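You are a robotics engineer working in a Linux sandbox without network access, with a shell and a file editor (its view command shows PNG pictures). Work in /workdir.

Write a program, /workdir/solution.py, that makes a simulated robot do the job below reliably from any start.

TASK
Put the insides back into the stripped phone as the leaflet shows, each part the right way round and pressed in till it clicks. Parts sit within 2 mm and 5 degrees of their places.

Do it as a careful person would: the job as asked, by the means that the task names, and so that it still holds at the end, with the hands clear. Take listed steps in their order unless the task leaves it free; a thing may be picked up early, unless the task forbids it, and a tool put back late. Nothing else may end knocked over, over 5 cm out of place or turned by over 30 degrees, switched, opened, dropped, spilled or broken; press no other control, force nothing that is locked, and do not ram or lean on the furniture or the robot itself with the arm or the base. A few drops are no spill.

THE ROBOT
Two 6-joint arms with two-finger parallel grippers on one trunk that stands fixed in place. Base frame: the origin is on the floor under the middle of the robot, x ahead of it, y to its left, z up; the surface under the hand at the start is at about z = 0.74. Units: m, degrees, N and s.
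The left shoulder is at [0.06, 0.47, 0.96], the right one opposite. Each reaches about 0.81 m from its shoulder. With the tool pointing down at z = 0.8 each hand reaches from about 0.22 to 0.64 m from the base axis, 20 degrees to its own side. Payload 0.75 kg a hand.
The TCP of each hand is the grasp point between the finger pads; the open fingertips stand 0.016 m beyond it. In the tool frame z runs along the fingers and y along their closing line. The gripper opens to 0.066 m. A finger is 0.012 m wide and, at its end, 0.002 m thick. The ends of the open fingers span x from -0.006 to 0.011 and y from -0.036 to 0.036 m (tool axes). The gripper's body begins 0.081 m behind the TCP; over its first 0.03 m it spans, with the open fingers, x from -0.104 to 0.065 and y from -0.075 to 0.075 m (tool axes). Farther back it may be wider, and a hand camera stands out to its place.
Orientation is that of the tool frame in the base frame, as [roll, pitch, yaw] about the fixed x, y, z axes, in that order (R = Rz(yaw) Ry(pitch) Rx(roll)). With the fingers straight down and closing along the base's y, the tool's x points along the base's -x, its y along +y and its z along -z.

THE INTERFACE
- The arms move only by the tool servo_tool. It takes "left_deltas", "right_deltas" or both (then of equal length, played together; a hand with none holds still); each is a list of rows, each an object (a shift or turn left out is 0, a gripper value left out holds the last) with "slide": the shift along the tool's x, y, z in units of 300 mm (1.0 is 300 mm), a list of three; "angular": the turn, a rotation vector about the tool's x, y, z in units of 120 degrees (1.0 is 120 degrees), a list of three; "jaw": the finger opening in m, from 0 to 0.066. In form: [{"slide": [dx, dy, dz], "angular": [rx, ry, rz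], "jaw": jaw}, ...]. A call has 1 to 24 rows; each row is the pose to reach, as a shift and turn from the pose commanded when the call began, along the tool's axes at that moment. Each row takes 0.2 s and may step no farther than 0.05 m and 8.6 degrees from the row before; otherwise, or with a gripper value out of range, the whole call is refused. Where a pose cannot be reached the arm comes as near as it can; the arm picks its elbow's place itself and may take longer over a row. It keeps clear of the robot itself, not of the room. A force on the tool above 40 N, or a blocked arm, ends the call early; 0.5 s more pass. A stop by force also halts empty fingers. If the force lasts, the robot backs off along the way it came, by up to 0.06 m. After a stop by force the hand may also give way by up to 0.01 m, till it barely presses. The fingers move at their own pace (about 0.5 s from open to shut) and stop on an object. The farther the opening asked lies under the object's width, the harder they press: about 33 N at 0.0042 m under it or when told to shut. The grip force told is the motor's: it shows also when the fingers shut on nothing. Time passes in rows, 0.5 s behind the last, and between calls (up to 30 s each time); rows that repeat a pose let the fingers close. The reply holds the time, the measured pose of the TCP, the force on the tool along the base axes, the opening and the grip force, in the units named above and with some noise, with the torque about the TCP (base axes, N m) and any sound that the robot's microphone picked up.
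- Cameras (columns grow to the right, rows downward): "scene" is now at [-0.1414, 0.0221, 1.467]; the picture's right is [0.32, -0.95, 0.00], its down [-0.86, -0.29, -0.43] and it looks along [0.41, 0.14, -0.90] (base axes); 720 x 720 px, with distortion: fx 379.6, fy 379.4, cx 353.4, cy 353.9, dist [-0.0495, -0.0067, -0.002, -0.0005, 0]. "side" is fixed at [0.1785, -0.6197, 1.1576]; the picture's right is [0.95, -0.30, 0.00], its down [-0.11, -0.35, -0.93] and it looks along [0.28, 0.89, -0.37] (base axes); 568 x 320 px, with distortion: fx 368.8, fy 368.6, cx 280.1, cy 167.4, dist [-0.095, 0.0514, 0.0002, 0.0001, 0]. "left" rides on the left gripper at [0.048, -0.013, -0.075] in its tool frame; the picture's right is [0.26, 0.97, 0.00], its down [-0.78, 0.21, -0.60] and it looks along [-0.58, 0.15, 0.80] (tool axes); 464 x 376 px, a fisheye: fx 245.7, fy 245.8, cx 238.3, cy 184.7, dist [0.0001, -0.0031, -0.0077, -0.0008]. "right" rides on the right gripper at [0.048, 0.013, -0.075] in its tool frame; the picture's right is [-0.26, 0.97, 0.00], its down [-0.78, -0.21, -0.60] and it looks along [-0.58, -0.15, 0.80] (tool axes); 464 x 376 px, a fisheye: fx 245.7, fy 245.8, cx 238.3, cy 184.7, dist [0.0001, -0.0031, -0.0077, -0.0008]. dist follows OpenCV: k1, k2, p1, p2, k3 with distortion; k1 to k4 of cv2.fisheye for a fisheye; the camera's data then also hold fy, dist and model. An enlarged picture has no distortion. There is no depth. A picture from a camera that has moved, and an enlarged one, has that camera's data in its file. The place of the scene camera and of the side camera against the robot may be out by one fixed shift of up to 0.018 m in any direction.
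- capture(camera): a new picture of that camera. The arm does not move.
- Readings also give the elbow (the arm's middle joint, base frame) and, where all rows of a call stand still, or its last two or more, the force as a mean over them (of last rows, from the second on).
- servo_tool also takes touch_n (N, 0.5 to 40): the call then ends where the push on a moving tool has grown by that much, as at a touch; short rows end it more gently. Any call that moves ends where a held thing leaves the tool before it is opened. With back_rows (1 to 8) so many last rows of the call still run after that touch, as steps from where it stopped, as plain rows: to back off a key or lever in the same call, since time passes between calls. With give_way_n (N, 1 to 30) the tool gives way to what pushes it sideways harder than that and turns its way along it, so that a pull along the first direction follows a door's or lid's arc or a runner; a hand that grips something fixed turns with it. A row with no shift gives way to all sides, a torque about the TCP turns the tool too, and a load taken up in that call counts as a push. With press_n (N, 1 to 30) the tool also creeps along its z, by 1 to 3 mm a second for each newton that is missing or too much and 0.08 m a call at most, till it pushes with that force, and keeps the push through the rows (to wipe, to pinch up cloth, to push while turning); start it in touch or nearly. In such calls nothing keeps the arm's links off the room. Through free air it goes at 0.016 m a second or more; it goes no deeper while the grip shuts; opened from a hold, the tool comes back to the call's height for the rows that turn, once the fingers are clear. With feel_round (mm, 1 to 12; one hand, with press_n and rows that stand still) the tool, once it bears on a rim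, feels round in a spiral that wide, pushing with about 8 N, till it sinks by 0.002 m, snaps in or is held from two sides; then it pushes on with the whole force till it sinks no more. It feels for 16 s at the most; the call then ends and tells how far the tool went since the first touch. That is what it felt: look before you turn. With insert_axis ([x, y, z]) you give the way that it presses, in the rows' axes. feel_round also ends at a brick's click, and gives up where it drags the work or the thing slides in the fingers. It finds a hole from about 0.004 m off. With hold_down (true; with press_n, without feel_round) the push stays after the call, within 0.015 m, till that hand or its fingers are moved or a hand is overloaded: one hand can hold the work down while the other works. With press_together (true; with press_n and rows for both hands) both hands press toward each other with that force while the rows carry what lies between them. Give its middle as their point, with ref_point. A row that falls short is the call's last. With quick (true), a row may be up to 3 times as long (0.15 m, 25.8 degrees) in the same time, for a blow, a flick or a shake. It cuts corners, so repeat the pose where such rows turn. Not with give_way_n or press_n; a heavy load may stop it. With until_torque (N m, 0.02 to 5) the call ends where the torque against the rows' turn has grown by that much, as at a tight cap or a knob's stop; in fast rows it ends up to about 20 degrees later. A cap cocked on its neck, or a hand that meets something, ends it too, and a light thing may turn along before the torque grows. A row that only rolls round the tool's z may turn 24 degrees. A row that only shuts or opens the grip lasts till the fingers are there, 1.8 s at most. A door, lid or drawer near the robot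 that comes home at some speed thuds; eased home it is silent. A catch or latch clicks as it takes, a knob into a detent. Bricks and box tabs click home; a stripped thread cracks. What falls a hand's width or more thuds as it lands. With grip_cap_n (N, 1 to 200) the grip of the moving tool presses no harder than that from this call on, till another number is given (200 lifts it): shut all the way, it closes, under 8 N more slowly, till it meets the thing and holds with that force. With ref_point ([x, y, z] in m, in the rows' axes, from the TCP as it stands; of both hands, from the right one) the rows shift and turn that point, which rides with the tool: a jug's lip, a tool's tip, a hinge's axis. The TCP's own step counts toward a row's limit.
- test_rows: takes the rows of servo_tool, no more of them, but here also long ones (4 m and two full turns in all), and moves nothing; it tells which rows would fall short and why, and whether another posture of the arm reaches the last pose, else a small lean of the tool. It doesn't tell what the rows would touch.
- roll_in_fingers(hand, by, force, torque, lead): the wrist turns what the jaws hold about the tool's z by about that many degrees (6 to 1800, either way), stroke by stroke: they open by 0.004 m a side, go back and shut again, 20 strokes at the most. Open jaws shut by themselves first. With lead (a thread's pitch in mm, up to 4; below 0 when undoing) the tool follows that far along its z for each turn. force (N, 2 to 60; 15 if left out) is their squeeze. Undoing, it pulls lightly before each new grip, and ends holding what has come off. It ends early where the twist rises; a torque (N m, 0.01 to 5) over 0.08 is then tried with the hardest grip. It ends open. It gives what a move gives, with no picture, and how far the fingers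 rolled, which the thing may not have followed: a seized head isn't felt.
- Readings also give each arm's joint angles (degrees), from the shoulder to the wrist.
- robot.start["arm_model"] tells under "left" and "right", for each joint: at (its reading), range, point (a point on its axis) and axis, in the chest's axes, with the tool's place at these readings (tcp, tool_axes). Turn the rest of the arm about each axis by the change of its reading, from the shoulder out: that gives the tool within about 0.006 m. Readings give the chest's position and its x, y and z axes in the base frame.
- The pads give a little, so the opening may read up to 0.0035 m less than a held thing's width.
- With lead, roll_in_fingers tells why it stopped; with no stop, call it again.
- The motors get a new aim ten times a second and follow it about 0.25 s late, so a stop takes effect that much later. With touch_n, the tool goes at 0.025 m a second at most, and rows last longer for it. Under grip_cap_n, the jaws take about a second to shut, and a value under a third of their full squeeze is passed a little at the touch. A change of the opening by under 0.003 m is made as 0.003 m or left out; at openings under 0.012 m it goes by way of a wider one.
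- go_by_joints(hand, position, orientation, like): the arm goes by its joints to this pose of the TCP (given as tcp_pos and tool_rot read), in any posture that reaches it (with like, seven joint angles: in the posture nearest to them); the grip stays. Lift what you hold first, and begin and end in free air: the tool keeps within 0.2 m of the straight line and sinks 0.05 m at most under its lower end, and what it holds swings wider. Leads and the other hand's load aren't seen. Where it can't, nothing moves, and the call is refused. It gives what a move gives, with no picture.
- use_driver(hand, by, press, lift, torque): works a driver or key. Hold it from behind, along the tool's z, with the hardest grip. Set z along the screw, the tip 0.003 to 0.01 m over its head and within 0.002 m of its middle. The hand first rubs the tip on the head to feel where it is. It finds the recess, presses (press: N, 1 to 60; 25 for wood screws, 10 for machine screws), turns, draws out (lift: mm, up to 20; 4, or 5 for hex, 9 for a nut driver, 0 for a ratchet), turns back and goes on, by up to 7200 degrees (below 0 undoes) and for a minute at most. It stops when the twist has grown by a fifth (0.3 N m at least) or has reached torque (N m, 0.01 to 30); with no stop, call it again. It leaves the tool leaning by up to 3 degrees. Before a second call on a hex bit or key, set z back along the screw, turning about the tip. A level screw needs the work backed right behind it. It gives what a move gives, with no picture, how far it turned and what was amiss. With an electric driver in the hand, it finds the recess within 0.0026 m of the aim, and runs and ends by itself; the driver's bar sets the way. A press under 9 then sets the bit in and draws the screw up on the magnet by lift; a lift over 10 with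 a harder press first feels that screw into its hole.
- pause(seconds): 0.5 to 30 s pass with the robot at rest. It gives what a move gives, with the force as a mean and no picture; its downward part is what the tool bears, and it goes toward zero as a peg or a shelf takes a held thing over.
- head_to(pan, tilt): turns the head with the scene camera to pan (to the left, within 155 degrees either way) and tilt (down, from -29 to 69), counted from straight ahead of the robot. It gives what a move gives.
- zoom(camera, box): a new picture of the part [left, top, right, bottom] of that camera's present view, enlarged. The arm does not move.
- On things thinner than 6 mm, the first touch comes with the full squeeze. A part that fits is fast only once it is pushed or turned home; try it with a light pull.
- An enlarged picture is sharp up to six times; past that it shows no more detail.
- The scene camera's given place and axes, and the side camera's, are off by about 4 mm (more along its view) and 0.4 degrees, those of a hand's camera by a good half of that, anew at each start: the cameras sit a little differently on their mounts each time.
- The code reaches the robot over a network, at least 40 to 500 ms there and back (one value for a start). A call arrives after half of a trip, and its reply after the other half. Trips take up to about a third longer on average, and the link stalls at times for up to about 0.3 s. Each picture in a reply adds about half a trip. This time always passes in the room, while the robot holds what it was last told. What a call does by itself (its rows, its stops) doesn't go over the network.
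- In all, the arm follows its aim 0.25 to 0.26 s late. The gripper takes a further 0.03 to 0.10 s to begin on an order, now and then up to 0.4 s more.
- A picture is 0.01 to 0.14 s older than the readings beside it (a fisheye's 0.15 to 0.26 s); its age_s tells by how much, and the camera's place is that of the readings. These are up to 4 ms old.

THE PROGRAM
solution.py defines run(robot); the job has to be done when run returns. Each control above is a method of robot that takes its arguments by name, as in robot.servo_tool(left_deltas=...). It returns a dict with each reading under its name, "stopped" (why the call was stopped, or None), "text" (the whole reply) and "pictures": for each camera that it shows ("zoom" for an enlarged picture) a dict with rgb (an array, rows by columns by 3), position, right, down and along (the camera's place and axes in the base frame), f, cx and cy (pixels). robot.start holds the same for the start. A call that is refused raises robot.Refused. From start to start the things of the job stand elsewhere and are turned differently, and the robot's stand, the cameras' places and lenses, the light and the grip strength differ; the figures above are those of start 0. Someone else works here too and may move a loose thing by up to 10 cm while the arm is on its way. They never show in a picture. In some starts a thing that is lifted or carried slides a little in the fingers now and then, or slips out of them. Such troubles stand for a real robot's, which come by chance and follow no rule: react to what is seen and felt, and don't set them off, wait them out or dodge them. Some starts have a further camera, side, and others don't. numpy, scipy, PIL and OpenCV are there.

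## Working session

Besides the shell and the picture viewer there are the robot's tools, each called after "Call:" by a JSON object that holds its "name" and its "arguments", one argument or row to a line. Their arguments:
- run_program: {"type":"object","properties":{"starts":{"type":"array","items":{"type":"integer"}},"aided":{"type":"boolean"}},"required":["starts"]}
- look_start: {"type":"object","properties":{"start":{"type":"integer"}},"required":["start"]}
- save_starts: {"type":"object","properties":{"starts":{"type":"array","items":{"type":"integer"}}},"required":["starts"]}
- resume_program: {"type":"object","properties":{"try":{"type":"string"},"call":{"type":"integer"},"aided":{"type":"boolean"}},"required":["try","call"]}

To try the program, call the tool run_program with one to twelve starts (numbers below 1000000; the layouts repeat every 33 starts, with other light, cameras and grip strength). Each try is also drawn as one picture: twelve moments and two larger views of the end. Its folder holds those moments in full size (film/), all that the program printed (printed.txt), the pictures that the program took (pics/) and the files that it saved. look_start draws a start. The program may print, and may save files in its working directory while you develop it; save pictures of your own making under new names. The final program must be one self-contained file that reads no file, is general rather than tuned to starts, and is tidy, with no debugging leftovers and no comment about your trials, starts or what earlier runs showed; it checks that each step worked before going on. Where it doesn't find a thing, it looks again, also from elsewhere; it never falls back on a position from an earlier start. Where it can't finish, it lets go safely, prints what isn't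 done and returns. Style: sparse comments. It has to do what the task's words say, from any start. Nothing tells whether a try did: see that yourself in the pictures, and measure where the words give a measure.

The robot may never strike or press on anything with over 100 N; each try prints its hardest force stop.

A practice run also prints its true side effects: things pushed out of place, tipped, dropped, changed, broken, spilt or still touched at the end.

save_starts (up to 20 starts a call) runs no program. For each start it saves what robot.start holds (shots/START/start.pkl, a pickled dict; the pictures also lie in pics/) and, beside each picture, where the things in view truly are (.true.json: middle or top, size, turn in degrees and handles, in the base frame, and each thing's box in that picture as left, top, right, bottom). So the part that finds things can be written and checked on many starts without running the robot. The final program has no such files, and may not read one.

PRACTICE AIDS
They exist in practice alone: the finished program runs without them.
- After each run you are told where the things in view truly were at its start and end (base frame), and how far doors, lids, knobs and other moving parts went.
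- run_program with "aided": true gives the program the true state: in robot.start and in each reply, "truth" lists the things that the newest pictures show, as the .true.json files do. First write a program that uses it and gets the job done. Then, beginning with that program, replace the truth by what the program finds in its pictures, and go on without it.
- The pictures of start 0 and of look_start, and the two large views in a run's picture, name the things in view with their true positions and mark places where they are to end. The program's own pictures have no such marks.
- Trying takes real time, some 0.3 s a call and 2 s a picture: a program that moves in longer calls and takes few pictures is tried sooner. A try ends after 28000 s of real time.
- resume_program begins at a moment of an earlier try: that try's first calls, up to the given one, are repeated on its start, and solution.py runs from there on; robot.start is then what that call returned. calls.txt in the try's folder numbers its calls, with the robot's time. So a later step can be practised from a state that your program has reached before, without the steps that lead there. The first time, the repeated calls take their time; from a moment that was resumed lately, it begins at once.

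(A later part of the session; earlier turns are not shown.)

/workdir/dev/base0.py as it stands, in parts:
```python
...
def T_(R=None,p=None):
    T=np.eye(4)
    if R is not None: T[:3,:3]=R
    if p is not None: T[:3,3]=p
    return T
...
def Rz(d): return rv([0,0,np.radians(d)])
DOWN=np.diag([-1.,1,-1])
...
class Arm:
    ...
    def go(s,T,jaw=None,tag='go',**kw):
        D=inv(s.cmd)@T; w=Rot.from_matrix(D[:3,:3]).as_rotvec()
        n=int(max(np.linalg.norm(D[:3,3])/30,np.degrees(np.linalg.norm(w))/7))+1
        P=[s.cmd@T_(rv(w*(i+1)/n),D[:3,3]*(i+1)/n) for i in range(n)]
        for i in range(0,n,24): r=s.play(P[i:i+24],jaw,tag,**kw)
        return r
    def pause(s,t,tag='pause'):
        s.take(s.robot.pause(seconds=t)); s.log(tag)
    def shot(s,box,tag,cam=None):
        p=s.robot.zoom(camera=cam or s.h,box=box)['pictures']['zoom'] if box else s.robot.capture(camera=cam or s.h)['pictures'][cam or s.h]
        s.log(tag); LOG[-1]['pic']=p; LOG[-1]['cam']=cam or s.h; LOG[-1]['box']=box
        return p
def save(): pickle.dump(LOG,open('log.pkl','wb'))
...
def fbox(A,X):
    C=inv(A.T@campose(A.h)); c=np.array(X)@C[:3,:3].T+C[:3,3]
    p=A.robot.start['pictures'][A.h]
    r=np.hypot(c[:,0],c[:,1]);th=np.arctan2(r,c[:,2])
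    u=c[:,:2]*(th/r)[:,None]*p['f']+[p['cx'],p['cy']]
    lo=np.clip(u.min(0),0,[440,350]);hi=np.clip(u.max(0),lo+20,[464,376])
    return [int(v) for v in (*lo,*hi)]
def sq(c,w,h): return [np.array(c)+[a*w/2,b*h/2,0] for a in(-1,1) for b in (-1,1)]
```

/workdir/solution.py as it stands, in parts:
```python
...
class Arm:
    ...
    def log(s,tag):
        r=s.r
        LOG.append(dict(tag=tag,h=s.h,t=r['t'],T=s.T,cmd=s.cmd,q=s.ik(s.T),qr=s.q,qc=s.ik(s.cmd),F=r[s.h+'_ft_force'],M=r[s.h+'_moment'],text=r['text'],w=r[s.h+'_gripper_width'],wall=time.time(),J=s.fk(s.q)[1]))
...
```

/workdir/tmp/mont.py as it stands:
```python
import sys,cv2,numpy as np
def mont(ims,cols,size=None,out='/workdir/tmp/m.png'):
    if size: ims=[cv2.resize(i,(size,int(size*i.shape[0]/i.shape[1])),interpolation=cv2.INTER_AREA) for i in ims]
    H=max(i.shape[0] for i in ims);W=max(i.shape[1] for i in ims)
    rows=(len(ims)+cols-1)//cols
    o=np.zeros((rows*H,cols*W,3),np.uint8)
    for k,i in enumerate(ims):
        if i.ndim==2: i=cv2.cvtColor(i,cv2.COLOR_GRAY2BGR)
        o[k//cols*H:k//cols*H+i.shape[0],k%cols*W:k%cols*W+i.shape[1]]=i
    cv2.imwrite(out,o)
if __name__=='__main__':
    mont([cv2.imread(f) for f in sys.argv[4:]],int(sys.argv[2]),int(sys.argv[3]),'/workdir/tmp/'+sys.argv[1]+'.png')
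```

View /workdir/tmp/m.png

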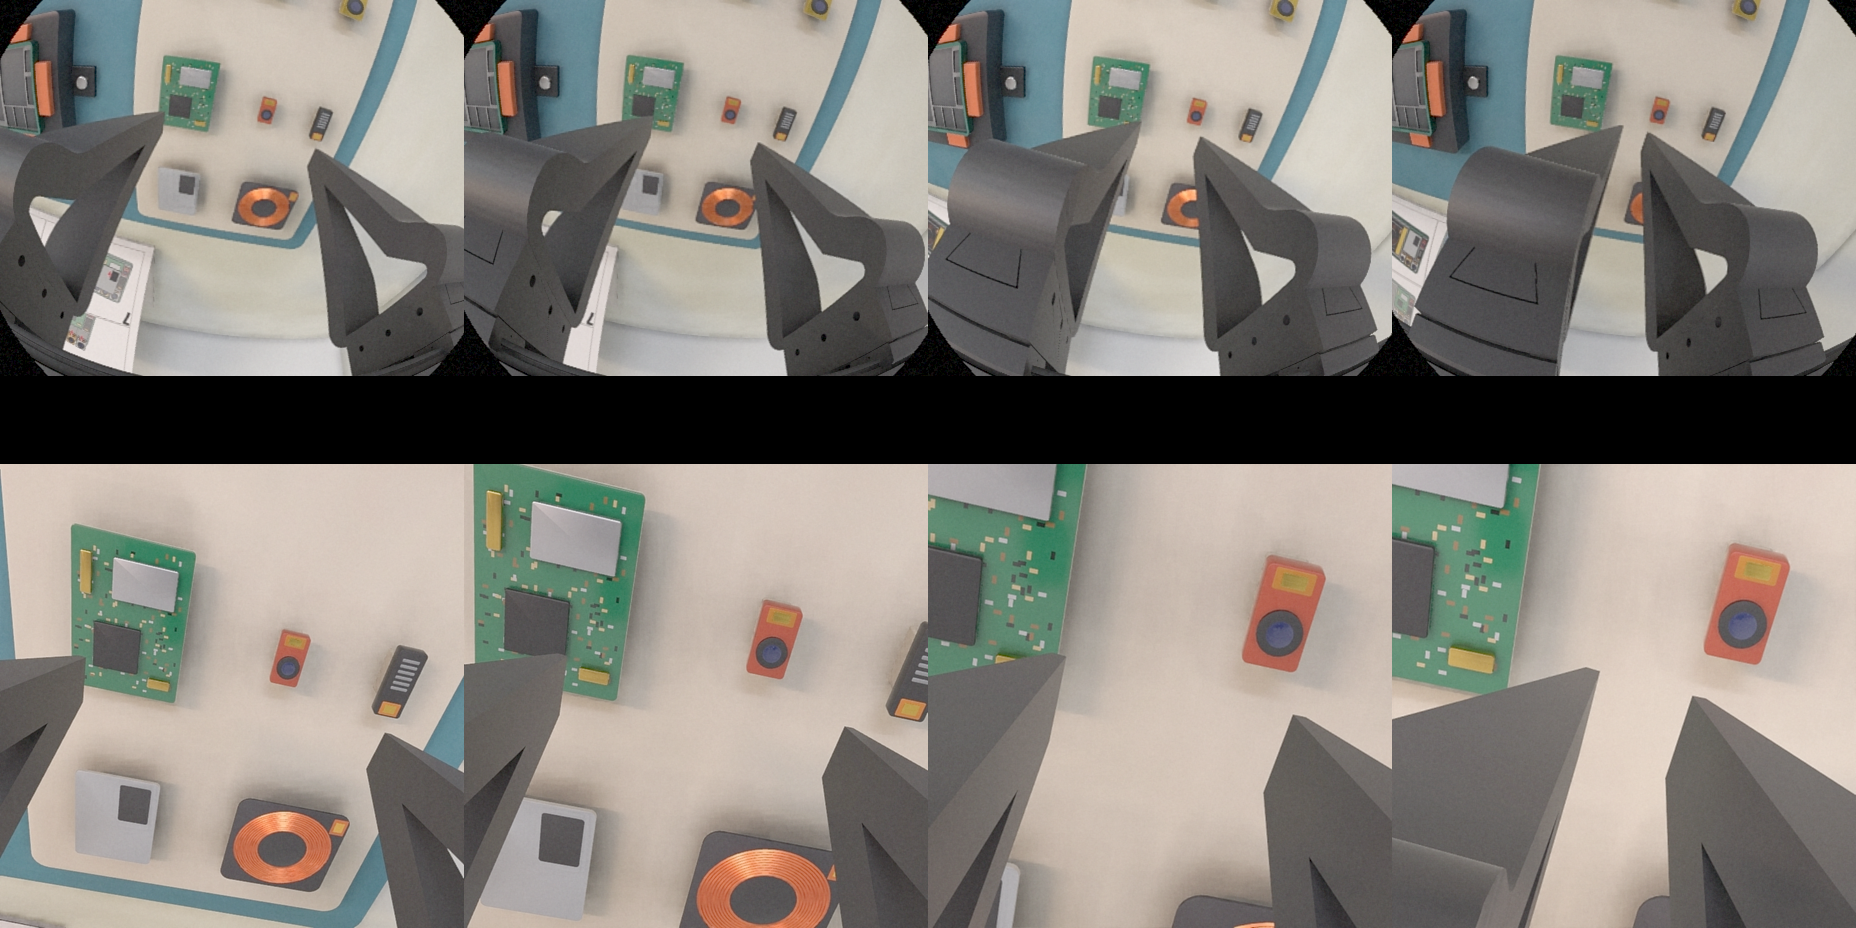

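```bash
cd /workdir
mkdir -p src; cat > src/a_geom.py <<'E'
"""Refits the thirteen parts of a stripped phone in the leaflet's order.

Lengths are in mm and poses are 4 x 4 matrices.  The arms' readings are too coarse for the pockets,
so every grasp and every placing is aimed by fitting edge models to enlarged hand-camera pictures.
"""
import cv2
import numpy as np
from scipy.spatial.transform import Rotation

inv = np.linalg.inv
norm = np.linalg.norm


def pose(p=(0, 0, 0), R=None):
    T = np.eye(4)
    T[:3, 3] = p
    if R is not None:
        T[:3, :3] = R
    return T


def rot(v):
    return cv2.Rodrigues(np.array(v, float))[0]


def rotvec(R):
    return Rotation.from_matrix(R[:3, :3]).as_rotvec()


def flat(x=0.0, y=0.0, z=0.0, yaw=0.0):
    return pose((x, y, z), rot((0, 0, np.radians(yaw))))


def yaw_of(T):
    return np.degrees(np.arctan2(T[1, 0] - T[0, 1], T[0, 0] + T[1, 1]))


def tilt_of(T):
    return np.degrees(np.arccos(np.clip(T[2, 2], -1, 1)))


def apply(T, P):
    return np.asarray(P, float) @ T[:3, :3].T + T[:3, 3]


def twist(T):
    return np.r_[T[:3, 3], rotvec(T)]


def untwist(d):
    return pose(d[:3], rot(d[3:]))


def wrap(angle):
    return (angle + 180) % 360 - 180


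def corners(w, h, z=0.0):
    return np.array([(a * w / 2, b * h / 2, z) for a, b in ((-1, -1), (1, -1), (1, 1), (-1, 1))])


E
cat > src/c_vision.py <<'E'
class Edges:
    """Points along a model's edges, with the colour step expected from inside to outside."""

    def __init__(self, point, along, out, step, foot):
        self.point, self.along, self.out, self.step, self.foot = point, along, out, step, foot

    def fields(self):
        return self.point, self.along, self.out, self.step, self.foot

    def __len__(self):
        return len(self.point)

    def __getitem__(self, keep):
        return Edges(*(a[keep] for a in self.fields()))

    def moved(self, T):
        R = T[:3, :3]
        return Edges(apply(T, self.point), self.along @ R.T, self.out @ R.T, self.step, self.foot)

    @staticmethod
    def join(many):
        return Edges(*(np.concatenate(a) for a in zip(*(e.fields() for e in many))))

    @staticmethod
    def round(slab, z, spacing, step=(0, 0, 0), foot=False):
        x, y, w, h, r = slab[:5]
        if r >= w / 2:
            n = max(12, int(np.pi * round(w) / spacing))
            a = np.arange(n) * 2 * np.pi / n
            out = np.c_[np.cos(a), np.sin(a), 0 * a]
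            point = out * w / 2
        else:
            point, out = [], []
            for nx, ny in ((1, 0), (0, 1), (-1, 0), (0, -1)):
                length = (h if nx else w) - 2 * max(r, 0.3)
                n = max(2, int(round(length) / spacing))
                for t in ((np.arange(n) + 0.5) / n - 0.5) * length:
                    point.append((nx * w / 2 - ny * t, ny * h / 2 + nx * t, 0))
                    out.append((nx, ny, 0))
            point, out = np.array(point), np.array(out, float)
        return Edges(point + (x, y, z), np.cross((0, 0, 1), out), out,
                     np.tile(np.array(step, float), (len(out), 1)), np.full(len(out), foot))


def hidden_by(box, T, points, eye):
    """Which points the box (low corner, high corner) at pose T hides from the eye."""
    back = inv(T)
    p = apply(back, points)
    d = apply(back, eye) - p
    d[np.abs(d) < 1e-9] = 1e-9
    a, b = (np.array(box[0]) - p) / d, (np.array(box[1]) - p) / d
    near, far = np.minimum(a, b).max(1), np.maximum(a, b).min(1)
    return (near < far) & (far > 0)


class View:
    """An enlarged, undistorted picture; `free` marks the pixels that no finger covers."""

    def __init__(self, picture):
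        self.rgb = np.asarray(picture["rgb"])
        self.f, self.centre = picture["f"], np.array([picture["cx"], picture["cy"]])
        self.image = cv2.GaussianBlur(self.rgb.astype(np.float32), (0, 0), 0.7)
        self.free = np.ones(self.rgb.shape[:2], np.uint8)

    def pixels(self, P):
        return self.f * P[..., :2] / np.maximum(P[..., 2:], 1.0) + self.centre

    def cover(self, P, margin):
        hull = cv2.convexHull(np.clip(self.pixels(P), -2e4, 2e4).round().astype(np.int32))
        cv2.fillConvexPoly(self.free, hull, 0)
        cv2.polylines(self.free, [hull], True, 0, 2 * int(margin) + 1)

    def shows(self, uv):
        rows, cols = self.free.shape
        u, v = uv.round().astype(int).T
        inside = (u > 3) & (v > 3) & (u < cols - 4) & (v < rows - 4)
        return inside & (self.free[np.clip(v, 0, rows - 1), np.clip(u, 0, cols - 1)] > 0)


class Scan:
    """The picture's colour steps across each visible edge point, within `reach` mm of it."""

    def __init__(self, view, edges, T, reach):
        P = apply(T, edges.point)
        keep = view.shows(view.pixels(P)) & (P[:, 2] > 10)
        keep &= ~edges.foot | (((edges.out @ T[:3, :3].T) * P).sum(1) < -0.05 * norm(P, axis=1))
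        self.view, self.index, self.edges = view, np.flatnonzero(keep), edges[keep]
        if not len(self.index):
            return
        e = self.edges.moved(T)
        self.uv = view.pixels(e.point)
        t = view.pixels(e.point + 0.1 * e.along) - self.uv
        t /= norm(t, axis=1, keepdims=True) + 1e-12
        n = t[:, ::-1] * (1, -1)
        self.normal = n * np.sign(((view.pixels(e.point + 0.1 * e.out) - self.uv) * n).sum(1))[:, None]
        self.scale = view.f / np.median(e.point[:, 2])
        self.half = int(reach * self.scale) + 3
        across = np.arange(-self.half - 1, self.half + 2)
        grid = self.uv[:, None] + self.normal[:, None] * across[None, :, None]
        colour = sum(cv2.remap(view.image, (grid + k * t[:, None]).astype(np.float32), None, cv2.INTER_CUBIC,
                               borderMode=cv2.BORDER_REPLICATE) for k in (-1.6, 0, 1.6)) / 3
        slope = (colour[:, 2:] - colour[:, :-2]) / 2
        size = norm(slope, axis=2)
        agrees = (slope * e.step[:, None]).sum(2) >= 0.1 * size * norm(e.step, axis=1)[:, None]
        agrees &= view.shows(grid[:, 1:-1].reshape(-1, 2)).reshape(size.shape)
        a, b, c = size[:, :-2], size[:, 1:-1], size[:, 2:]
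        peak = np.where((b > a) & (b >= c) & agrees[:, 1:-1] & (b > 1.5), b, 0)
        best = np.argsort(-peak, axis=1)[:, :6]
        offset = across[2:-2] + np.clip(0.5 * (a - c) / np.minimum(a - 2 * b + c, -1e-6), -0.5, 0.5)
        self.offset = np.take_along_axis(offset, best, 1)
        strength = np.take_along_axis(peak, best, 1)
        self.strength = strength ** 2 / (strength ** 2 + 25) * (strength / (strength[:, :1] + 1e-6)) ** 0.5

    def shift(self, T):
        """How far each point has moved across its edge (px) at pose T, and the Jacobian of that."""
        P = apply(T, self.edges.point)
        g = np.c_[self.normal, -(self.normal * P[:, :2]).sum(1) / P[:, 2]] * (self.view.f / P[:, 2:]) @ T[:3, :3]
        return ((self.view.pixels(P) - self.uv) * self.normal).sum(1), np.c_[g, np.cross(self.edges.point, g)]

    def nearest(self, shift, sigma):
        gap = self.offset - shift[:, None]
        weight = self.strength * np.exp(-0.5 * (gap / max(sigma * self.scale, 0.8)) ** 2)
        k = weight.argmax(1)[:, None]
        return np.take_along_axis(gap, k, 1)[:, 0], np.take_along_axis(weight, k, 1)[:, 0]


class Fit:
    """The pose of an edge model in the camera.

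    `slack` says how far (mm, degrees) it may be expected to lie from `prior` along its own axes.
    """

    def __init__(self, views, edges, T, reach, slack, prior=None):
        prior = T if prior is None else prior
        hold = np.diag(np.r_[slack[:3], np.radians(slack[3:])] ** -2.0)
        self.T, self.share, self.count, self.info = T, 0.0, 0, hold
        self.found, self.seen = np.zeros(len(edges), bool), np.zeros(len(edges), bool)
        while True:
            scans = [s for s in (Scan(v, edges, T, reach) for v in views) if len(s.index)]
            if not scans:
                return
            last = reach <= 0.5
            for sigma in np.geomspace(reach / 2, 0.07 if last else reach / 7, 6):
                info, pull = hold.copy(), hold @ twist(inv(T) @ prior)
                for scan in scans:
                    shift, J = scan.shift(T)
                    gap, weight = scan.nearest(shift, sigma)
                    weight /= (0.7 + 0.08 * scan.scale) ** 2 + 4 * ((sigma - 0.07) * scan.scale) ** 2
                    info += J.T @ (J * weight[:, None])
                    pull += J.T @ (gap * weight)
                T = T @ untwist(np.linalg.solve(info, pull))
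            if last:
                break
            reach = max(reach / 2.5, 0.5)
        for scan in scans:
            self.seen[scan.index] = True
            self.found[scan.index] |= scan.nearest(scan.shift(T)[0], 0.12)[1] > 0.2
        self.T, self.info, self.count = T, info, int(self.found.sum())
        self.share = self.count / self.seen.sum()


E
cat > tmp/ba.py <<'E'
import pickle,sys
exec(open('/workdir/src/a_geom.py').read());exec(open('/workdir/src/c_vision.py').read())
from mont import mont
np.set_printoptions(precision=2,suppress=True,linewidth=200)
def campic(p): return pose(np.array(p['position'])*1000,Rotation.from_matrix(np.c_[p['right'],p['down'],p['along']]).as_matrix())
def draw(v,E,T,found=None,k=1):
    im=cv2.resize(np.ascontiguousarray(v.rgb[...,::-1]),None,fx=k,fy=k)
    s=Scan(v,E,T,.5)
    if len(s.index):
      w=s.nearest(s.shift(T)[0],.12)[1]
      for u,ww in zip(s.uv,w): cv2.circle(im,tuple((((u+.5)*k-.5)*16).astype(int)),12,(0,255,0) if ww>.2 else (0,0,255),-1,cv2.LINE_AA,4)
    return im
def ba(groups,build,par,sd,reaches=(1.2,.8,.5,.5,.5),prior=None):
    # groups: [views,T]; build(par,like)->(Edges,boxes)
    names=list(par);x=np.array([par[n] for n in names],float);x0=x.copy();n=len(x)
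    sdv=np.array([sd.get(k,2.) for k in names])
    for reach in reaches:
        like=dict(zip(names,x));E,boxes=build(like,like)
        dP=np.stack([(build(dict(zip(names,x+1e-4*np.eye(n)[k])),like)[0].point-E.point)/1e-4 for k in range(n)],2)
        S=[];xs=x.copy()
        for gi,(vs,T) in enumerate(groups):
            eye=inv(T)[:3,3];vis=np.ones(len(E),bool)
            for b in boxes: vis&=~hidden_by(b[:2],b[2] if len(b)>2 else np.eye(4),E.point,eye)
            for v in vs:
                s=Scan(v,E[vis],T,reach)
                if len(s.index): S.append((gi,s,np.flatnonzero(vis)[s.index]))
        for sigma in np.geomspace(reach/2,max(reach/6,.08),5):
            N=n+6*len(groups);A=np.eye(N)*1e-6;b=np.zeros(N)
            A[:n,:n]+=np.diag(sdv**-2.);b[:n]=(x0-x)/sdv**2;res=[]
            for gi,s,idx in S:
                s.edges.point=E.point[idx]+dP[idx]@(x-xs)
                sh,J=s.shift(groups[gi][1]);gap,w=s.nearest(sh,sigma);res+=list(gap[w>.2]/s.scale);w=w/(.5+.04*s.scale)**2
                JJ=np.c_[np.einsum('ni,nik->nk',J[:,:3],dP[idx]),J];ii=np.r_[:n,n+6*gi:n+6*gi+6]
                A[np.ix_(ii,ii)]+=JJ.T@(JJ*w[:,None]);b[ii]+=JJ.T@(gap*w)
            d=np.linalg.solve(A,b);x+=d[:n]
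            for gi,g in enumerate(groups): g[1]=g[1]@untwist(d[n+6*gi:n+6*gi+6])
    print('rms mm',np.std(res),len(res))
    return dict(zip(names,x)),dict(zip(names,np.sqrt(np.diag(inv(A))[:n])))
def rnd(slab,like,z,sp,step=(0,0,0),foot=False):
    e=Edges.round(like,z,sp,step,foot)
    e.point[:,:2]=(e.point[:,:2]-like[:2])*np.array(slab[2:4])/like[2:4]+slab[:2]
    return e
E
cat > tmp/ba_phone.py <<'E'
from ba import *
L=pickle.load(open('/workdir/runs/008_start0/log.pkl','rb'))
PK={'main':(-65.5,24.8,15.8,18.8),'wide':(-49.4,24.8,13.8,18.8),'zoom':(-34.8,24.8,12.8,18.8),'ear':(-69,1.1,9.8,22.8),'front':(-68.9,-22,9.8,16.8),'mb':(-45.3,-9.4,34.8,46.8),'bat':(9.4,0,68.8,58.8),'motor':(53.2,19.2,13.8,24.8),'ls':(53.2,-15,13.8,34.8),'cb':(67.2,0,11.8,54.8)}
par={f'{k}{i}':v[i] for k,v in PK.items() for i in range(4)}
par.update(zr=4,iw=147.6,ih=69.6,zb=4,bx=55,by=43.5,bw=24,bh=12,ex=83,ew=12,eh=40,hw=190,hh=110,hz=0,sx=108,sd=9,sz=-14)
def build(p,l):
    f=lambda g,*a,**k:rnd(g(p),g(l),*a,**k)
    E=[f(lambda p:[p[f'{k}{i}'] for i in range(4)]+[0],p['zr'],1,(1,1,1)) for k in PK]
    E+=[f(lambda p:[152,74,0,0][2:]+[152,74,5],7.5,1,(1,-2,0)),f(lambda p:[0,0,p['iw'],p['ih'],3],7.5,1)]
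    E+=[f(lambda p:[a*p['bx'],b*p['by'],p['bw'],p['bh'],1],p['zb'],1,(-1,0,0)) for a in(-1,1) for b in(-1,1)]
    E+=[f(lambda p:[a*p['ex'],0,p['ew'],p['eh'],1],p['zb'],1,(-1,0,0)) for a in(-1,1)]
    E+=[f(lambda p:[0,0,p['hw'],p['hh'],6],p['hz'],3)]
    E+=[f(lambda p:[a*p['sx'],0,p['sd'],p['sd'],9],p['sz'],1,(-1,-1,-1)) for a in(-1,1)]
    B=[((-75.9,-36.9,0),(75.9,-35,7.4)),((-75.9,35,0),(75.9,36.9,7.4)),((-75.9,-36.9,0),(-74,36.9,7.4)),((74,-36.9,0),(75.9,36.9,7.4)),((-94,-54,-20),(94,54,-1))]
    return Edges.join(E),B
G=[]
for yaw in (0,90,-90):
    P=[l['pic'] for l in L if l['tag']==f'phone|{yaw}'];V=[View(p) for p in P]
    T0=inv(campic(P[0]))@flat(440,130,760,-86);E=build(par,par)[0]
    rs=np.random.default_rng(0)
    best=max((Fit(V[:1],E[::3],T0@flat(*rs.normal(0,5,3)),5,(20,20,20,4,4,4)) for _ in range(40)),key=lambda f:f.share)
    f=Fit(V,E,best.T,1.2,(20,20,20,4,4,4));print(best.share,f.share,twist(inv(T0)@f.T)*[1,1,1,57.3,57.3,57.3]);G.append([V,f.T])
p,s=ba(G,build,par,{})
for k in PK: print(k,np.array([p[f'{k}{i}'] for i in range(4)]))
print({k:(round(float(v),2),round(float(s[k]),2)) for k,v in p.items() if not k[-1].isdigit()})
E=build(p,p)[0]
mont([draw(g[0][i],E,g[1]) for g in G[:2] for i in (0,1,6)],3)
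E
cd tmp; time python3 ba_phone.py
```

```text
0.861904761904762 0.8742063492063492 [-5.58  0.15  0.97 -1.13  1.64 -1.48]
0.8803149606299212 0.8603793466807166 [-4.77  0.19 -0.13 -1.23  1.27 -1.52]
0.8422876949740035 0.8599651365485182 [-6.71  1.94  1.98 -0.58  2.08 -1.45]
rms mm 0.101660319530173 12187
main [-64.97  24.48  15.67  18.64]
wide [-48.97  24.48  13.68  18.64]
zoom [-34.5   24.48  12.69  18.66]
ear [-68.46   1.     9.68  22.7 ]
front [-68.46 -22.     9.66  16.67]
mb [-44.98  -9.5   34.68  46.69]
bat [ 9.47  0.01 68.67 58.67]
motor [52.94 18.99 13.7  24.68]
ls [ 52.94 -14.98  13.71  34.67]
cb [66.95  0.01 11.7  54.64]
{'zr': (4.78, 0.03), 'iw': (147.81, 0.02), 'ih': (68.87, 0.01), 'zb': (5.0, 0.05), 'bx': (54.94, 0.02), 'by': (44.19, 0.01), 'bw': (23.83, 0.02), 'bh': (11.4, 0.01), 'ex': (82.93, 0.03), 'ew': (11.82, 0.02), 'eh': (39.86, 0.04), 'hw': (189.44, 0.12), 'hh': (111.56, 0.07), 'hz': (-0.5, 0.09), 'sx': (107.39, 0.14), 'sd': (9.25, 0.05), 'sz': (-13.89, 0.22)}
real	0m5.416s
user	0m5.839s
sys	0m0.249s
```

View /workdir/tmp/m.png

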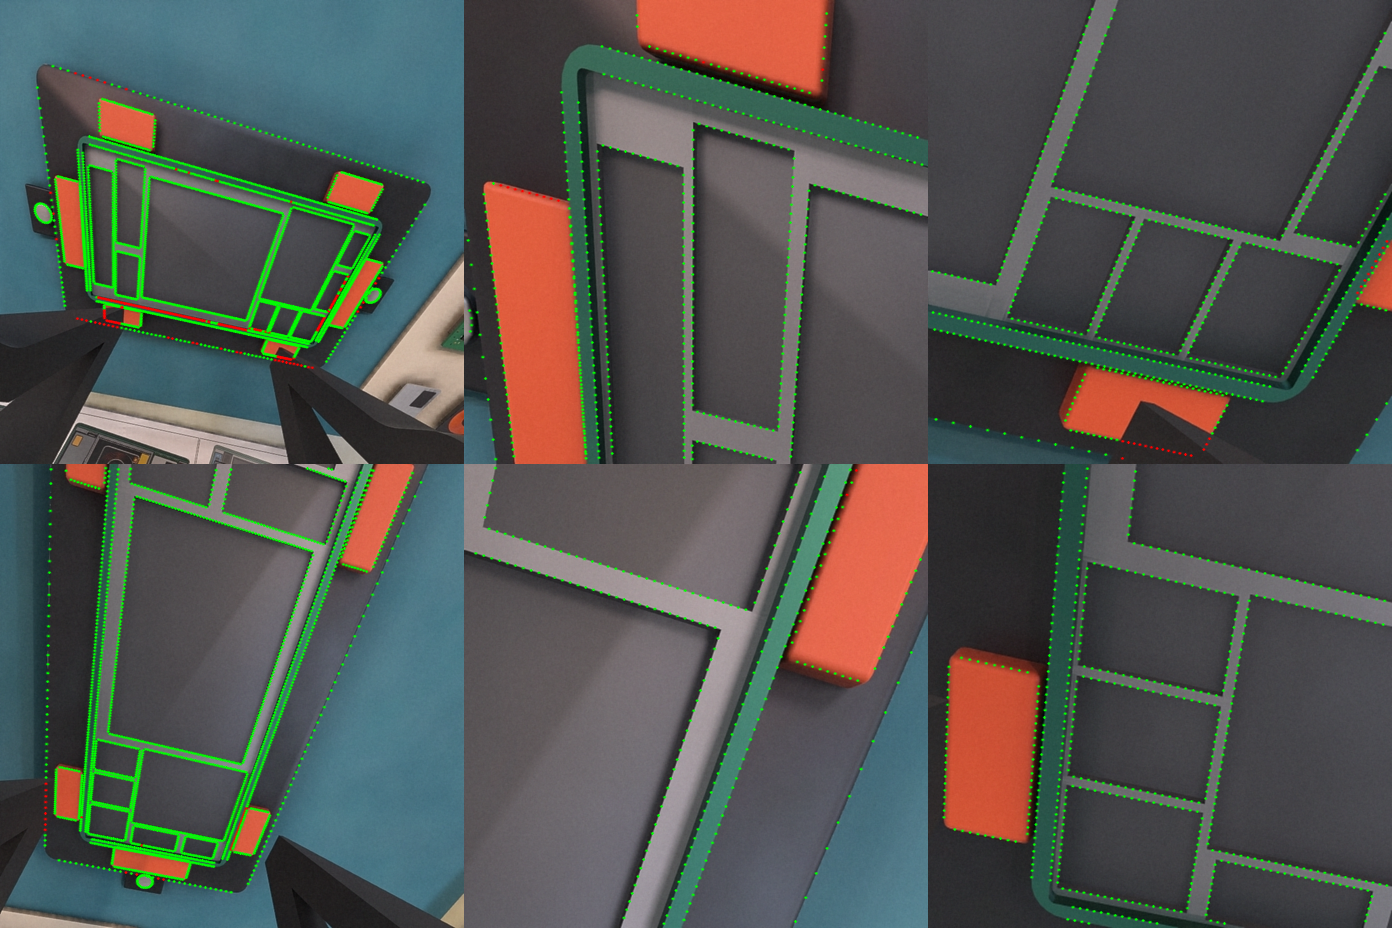

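```bash
cd /workdir
cat > dev/e4.py <<'E'
def run(robot):
    T={t['name']:t for t in robot.start['truth']}
    L,R=Arm(robot,'left'),Arm(robot,'right')
    L.log('start');R.log('start')
    R.go(T_(DOWN,[330,-350,1000]))
    C=lambda n:np.array(T[n]['centre'])*1000
    L.shot([440,175,510,235],'leaflet','scene')
    for A,rest,names in ((L,'long parts rest',['main board','earpiece','front camera','main camera','wide camera','zoom camera','board shield','charging coil']),(R,'short parts rest',['charging board','loudspeaker','vibration motor','phone battery','speaker cover'])):
        for yaw in (0,-70,70):
            for n in names:
                Rm=Rz(yaw)@DOWN
                A.go(T_(Rm,C(n)+Rm[:,0]*70+[0,0,55]));A.pause(.7)
                w=max(T[n]['size'])*1000*.7+18
                A.shot(fbox(A,sq(C(n)+[0,4,0],w,w)),f'{n}|{yaw}')
                A.shot([110,20,370,260],f'{n}|{yaw}')
    R.go(T_(DOWN,[330,-350,1000]))
    L.go(T_(DOWN,[470,300,880]))
    L.go(T_(DOWN,[500,20,850]));L.pause(.7)
    L.shot([150,130,330,290],'leaflet')
    L.go(T_(DOWN,[500,200,880]));L.pause(.7)
    L.shot([150,130,330,310],'leaflet')
    save()
E
cat dev/base0.py dev/e4.py > solution.py
```

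```text
(no output)
```

Call:
{"name": "run_program", "arguments": {
  "starts": [0],
  "aided": true
}}

```text
start 0: the program ran to its end; ended at 131 s after 166 calls; force stops 0; side effects: none; picture: runs/009_start0/film.png
truly, at the start (base frame, m): main board middle [0.423, 0.318, 0.755], turned -85.0 degrees; charging board middle [0.404, -0.053, 0.755], turned -86.0 degrees; earpiece middle [0.415, 0.403, 0.755], turned -85.0 degrees; front camera middle [0.418, 0.368, 0.756], turned -85.0 degrees; main camera middle [0.344, 0.302, 0.757], turned -85.0 degrees; wide camera middle [0.336, 0.391, 0.756], turned -85.0 degrees; zoom camera middle [0.34, 0.346, 0.756], turned 5.0 degrees; loudspeaker middle [0.324, -0.061, 0.755], turned -86.0 degrees; vibration motor middle [0.327, -0.106, 0.755], turned 4.0 degrees; phone battery middle [0.409, -0.127, 0.755], turned -86.0 degrees; board shield middle [0.502, 0.325, 0.754], turned -85.0 degrees; speaker cover middle [0.33, -0.15, 0.754], turned -86.0 degrees; charging coil middle [0.496, 0.395, 0.754], turned -85.0 degrees; stripped phone frame middle [0.44, 0.13, 0.764], turned -86.0 degrees; short parts rest middle [0.372, -0.103, 0.747], turned -86.0 degrees; long parts rest middle [0.419, 0.354, 0.747], turned -85.0 degrees
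truly, at the end (base frame, m): main board middle [0.423, 0.318, 0.755], turned -85.0 degrees; charging board middle [0.404, -0.053, 0.755], turned -86.0 degrees; earpiece middle [0.415, 0.403, 0.755], turned -85.0 degrees; front camera middle [0.418, 0.368, 0.756], turned -85.0 degrees; main camera middle [0.344, 0.302, 0.757], turned -85.0 degrees; wide camera middle [0.336, 0.391, 0.756], turned -85.0 degrees; zoom camera middle [0.34, 0.346, 0.756], turned 5.0 degrees; loudspeaker middle [0.324, -0.061, 0.755], turned -86.0 degrees; vibration motor middle [0.327, -0.106, 0.755], turned 4.0 degrees; phone battery middle [0.409, -0.127, 0.755], turned -86.0 degrees; board shield middle [0.502, 0.325, 0.754], turned -85.0 degrees; speaker cover middle [0.33, -0.15, 0.754], turned -86.0 degrees; charging coil middle [0.496, 0.395, 0.754], turned -85.0 degrees; stripped phone frame middle [0.44, 0.13, 0.764], turned -86.0 degrees; long parts rest middle [0.419, 0.354, 0.747], turned -85.0 degrees; leaflet middle [0.7, 0.099, 0.871], turned -89.0 degrees
```

```bash
cd /workdir/tmp; cat > ba_parts.py <<'E'
from ba import *
L=pickle.load(open('/workdir/runs/008_start0/log.pkl','rb'))+pickle.load(open('/workdir/runs/009_start0/log.pkl','rb'))
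mont([cv2.resize(l['pic']['rgb'][...,::-1],(700,700),interpolation=cv2.INTER_CUBIC) for l in L if l['tag']=='leaflet'][:2],2,out='m2.png')
O,G_,K,B_,S_=(230,130,40),(200,160,50),(45,42,45),(50,50,110),(175,170,180)
def cam(w,h,H,col,oy,ow,oh,ly,d): return [[0,0,w,h,1,H-.8,col],[0,oy,ow,oh,0,H-.7,O],[0,ly,d,d,9,H,K],[0,ly,d*.56,d*.56,9,H,B_]]
PT={'main board':((36,0,0),[[0,0,34,46,1,2.3,(40,110,65)],[-4.4,-11.3,18.4,11,.3,3.5,S_],[2.8,8.8,14,14,.3,3.5,K],[12.4,-11.4,3,11,0,3.3,G_],[-11.4,18.1,7,3,0,3.3,G_]]),
'earpiece':((-50,0,0),[[0,0,9,22,1,4.3,K],[0,8.3,6.3,4.4,0,4.5,O]]),
'front camera':((-14,0,0),cam(9,16,5,(170,50,40),-5.8,6.3,3.4,2.3,7)),
'main camera':((45,-80,0),cam(15,18,7,(150,145,155),-6.8,10.5,3.4,2.3,11)),
'wide camera':((-45,-80,0),cam(13,18,6.5,(170,135,40),-6.8,9.1,3.4,2.3,10)),
'zoom camera':((0,-80,90),cam(12,18,6.5,(205,195,195),-6.8,8.4,3.4,2.3,9.7)),
'board shield':((36,80,0),[[0,0,32,44,1.5,1.3,S_],[-7.2,-9.6,12,18,1,1.5,K]]),
'charging coil':((-34,80,0),[[0,0,46,46,5,1.2,K],[0,0,40,40,99,1.5,O],[0,0,20.4,20.4,99,1.5,K],[-19.5,-16.5,6,8,0,1.5,O]]),
'charging board':((-48,35,0),[[0,0,11,54,1,2.3,(45,80,150)],[0,-16.4,5,6,.3,3.3,K],[1.6,0.5,8,9,.3,3.5,S_],[-2.2,18.5,3.5,9,0,3.3,G_]]),
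'loudspeaker':((-45,-45,0),[[0,0,13,34,1,3.3,K],[0,14,9.1,5,0,3.5,O]]),
'vibration motor':((0,-45,90),[[0,0,13,24,1,3.3,(205,195,195)],[0,-9.3,9.1,4.4,0,3.5,O]]),
'phone battery':((26,35,0),[[0,0,68,58,2,4.1,K],[-27.8,0,11,56,1,4.2,(230,190,40)]]),
'speaker cover':((44,-45,0),[[0,0,25,56,2,1.3,(130,125,135)],[6.2,-16.7,8,14.5,1,1.5,G_]])}
names=list(PT)
for rest,size,T0,ns in (('long',(150,250),flat(419,354,753,-85),names[:8]),('short',(180,180),flat(372,-103,753,-86),names[8:])):
    par={'rw':150,'rh':size[1],'rz':-8};sd={}
    for n in ns:
        for k,s in enumerate(PT[n][1]):
            for i in (0,1,2,3,5):
                par[f'{n}{k}{i}']=s[i];sd[f'{n}{k}{i}']=.5 if k or i>1 else .001
    def build(p,l):
        f=lambda g,*a,**k:rnd(g(p),g(l),*a,**k)
        E=[f(lambda p:[0,0,p['rw'],p['rh'],10],p['rz'],3,(-1,-1,-1))];B=[]
        for n in ns:
            T=flat(*PT[n][0][:2],0,PT[n][0][2]);SS=PT[n][1]
            for k,s in enumerate(SS):
                under=SS[k-1 if s[4]>5 and SS[k-1][4]>5 else 0][6]
                E.append(f(lambda p:[p[f'{n}{k}{i}'] for i in range(4)]+[s[4]],p[f'{n}{k}5'],.7,np.subtract(under,s[6])).moved(T))
        return Edges.join(E),B
    G=[];E=build(par,par)[0];rs=np.random.default_rng(0)
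    P=[l for l in L if 'pic' in l and l['tag'].split('|')[0] in ns];D=np.eye(4)
    for a,b in zip(P[::2],P[1::2]):
        V=[View(a['pic']),View(b['pic'])];Tp=inv(campic(a['pic']))@T0
        best=max((Fit(V[1:],E[::3],Tp@D@flat(*rs.normal(0,2 if G else 5,3)),4,(20,20,20,2,2,2)) for _ in range(8 if G else 60)),key=lambda f:f.share)
        f=Fit(V,E,best.T,1.2,(20,20,20,4,4,4));D=inv(Tp)@f.T
        if len(G)%7==0: print(a['tag'],round(f.share,2),twist(D)*[1,1,1,57.3,57.3,57.3])
        G.append([V,f.T])
    p,s=ba(G,build,par,sd)
    print(rest,[round(p[k],2) for k in('rw','rh','rz')])
    for n in ns: print(n,[[round(float(p[f'{n}{k}{i}']),2) for i in (0,1,2,3,5)] for k in range(len(PT[n][1]))])
    E=build(p,p)[0];N=len(ns)
    if rest=='long': ims=[]
    ims+=[draw(g[0][0],E,g[1])[60:400] for g in G[3*N:4*N]]
mont([ims[i] for i in (0,1,3,6,8,9)],3)
E
time python3 ba_parts.py
```

```text
main board|0 0.82 [-2.01  0.36  0.66 -1.54  1.59 -2.03]
charging coil|0 0.88 [-3.54 -3.34  1.67 -1.58  1.   -1.94]
board shield|-90 0.82 [-5.92  0.08  2.58 -1.42  1.74 -1.89]
zoom camera|0 0.88 [ 2.94 -0.74 -4.65 -1.45  1.53 -2.15]
wide camera|-70 0.63 [ 2.91 -6.85 -5.5  -1.91  1.17 -2.31]
main camera|70 0.71 [ 0.57  5.99 -0.11 -0.99  1.13 -2.11]
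rms mm 0.1809045549773344 54459
long [np.float64(149.75), np.float64(249.84), np.float64(-8.23)]
main board [[-0.0, -0.0, 33.95, 45.86, 2.07], [-3.98, -12.06, 17.92, 11.02, 3.65], [2.89, 7.89, 14.52, 14.83, 2.85], [12.51, -12.06, 2.93, 11.0, 3.67], [-11.01, 16.9, 6.94, 3.0, 3.72]]
earpiece [[-0.0, 0.0, 9.02, 22.07, 4.55], [-0.01, 8.13, 6.2, 4.34, 4.79]]
front camera [[0.0, 0.0, 8.93, 15.88, 4.16], [-0.01, -6.03, 6.17, 3.22, 4.25], [0.01, 1.98, 7.6, 6.69, 4.81], [0.0, 2.01, 4.14, 4.29, 5.32]]
main camera [[0.0, 0.0, 14.92, 17.76, 6.31], [0.0, -6.96, 10.3, 3.21, 6.36], [0.02, 2.01, 11.39, 11.16, 6.75], [-0.0, 2.01, 6.4, 6.28, 7.4]]
wide camera [[0.0, 0.0, 12.88, 17.76, 5.76], [0.04, -7.18, 9.0, 3.67, 5.8], [0.04, 1.98, 10.58, 10.35, 6.2], [0.03, 2.0, 5.96, 5.94, 6.84]]
zoom camera [[-0.0, 0.0, 11.91, 17.58, 5.67], [0.01, -7.05, 8.19, 3.18, 5.85], [0.01, 1.93, 9.71, 9.74, 6.12], [0.01, 1.93, 5.5, 5.52, 6.83]]
board shield [[0.0, 0.0, 32.38, 44.52, 0.97], [-7.06, -10.06, 11.98, 18.0, 1.83]]
charging coil [[-0.0, -0.0, 46.24, 46.37, 0.77], [-0.02, -0.08, 40.95, 40.91, 1.27], [-0.01, -0.05, 20.6, 21.49, 1.34], [-19.0, -17.07, 5.91, 7.95, 1.31]]
charging board|0 0.88 [-10.87   0.95  -5.68   2.77   1.66  -1.84]
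vibration motor|90 0.64 [-9.87  1.39  0.06  2.95  1.47 -1.5 ]
speaker cover|0 0.81 [-8.17  0.71  4.55  2.6   2.18 -1.5 ]
loudspeaker|70 0.71 [-8.36  1.06  2.37  2.59  1.69 -1.55]
rms mm 0.19945584604047734 30437
short [np.float64(149.99), np.float64(180.02), np.float64(-8.46)]
charging board [[-0.0, -0.0, 10.95, 54.03, 1.88], [0.03, -16.97, 5.12, 5.27, 2.62], [1.59, -0.04, 8.19, 9.16, 3.37], [-2.0, 17.96, 3.0, 9.08, 3.51]]
loudspeaker [[0.0, 0.0, 13.0, 34.26, 3.41], [0.03, 14.1, 9.11, 4.38, 3.86]]
vibration motor [[-0.0, 0.0, 13.02, 22.65, 3.96], [0.06, -9.17, 8.84, 4.23, 3.96]]
phone battery [[0.0, 0.0, 68.05, 58.4, 2.62], [-27.98, -0.12, 10.15, 56.05, 4.37]]
speaker cover [[-0.0, -0.0, 24.95, 56.0, 1.69], [6.05, -17.0, 7.91, 14.06, 1.88]]
real	0m23.746s
user	0m29.467s
sys	0m0.461s
```

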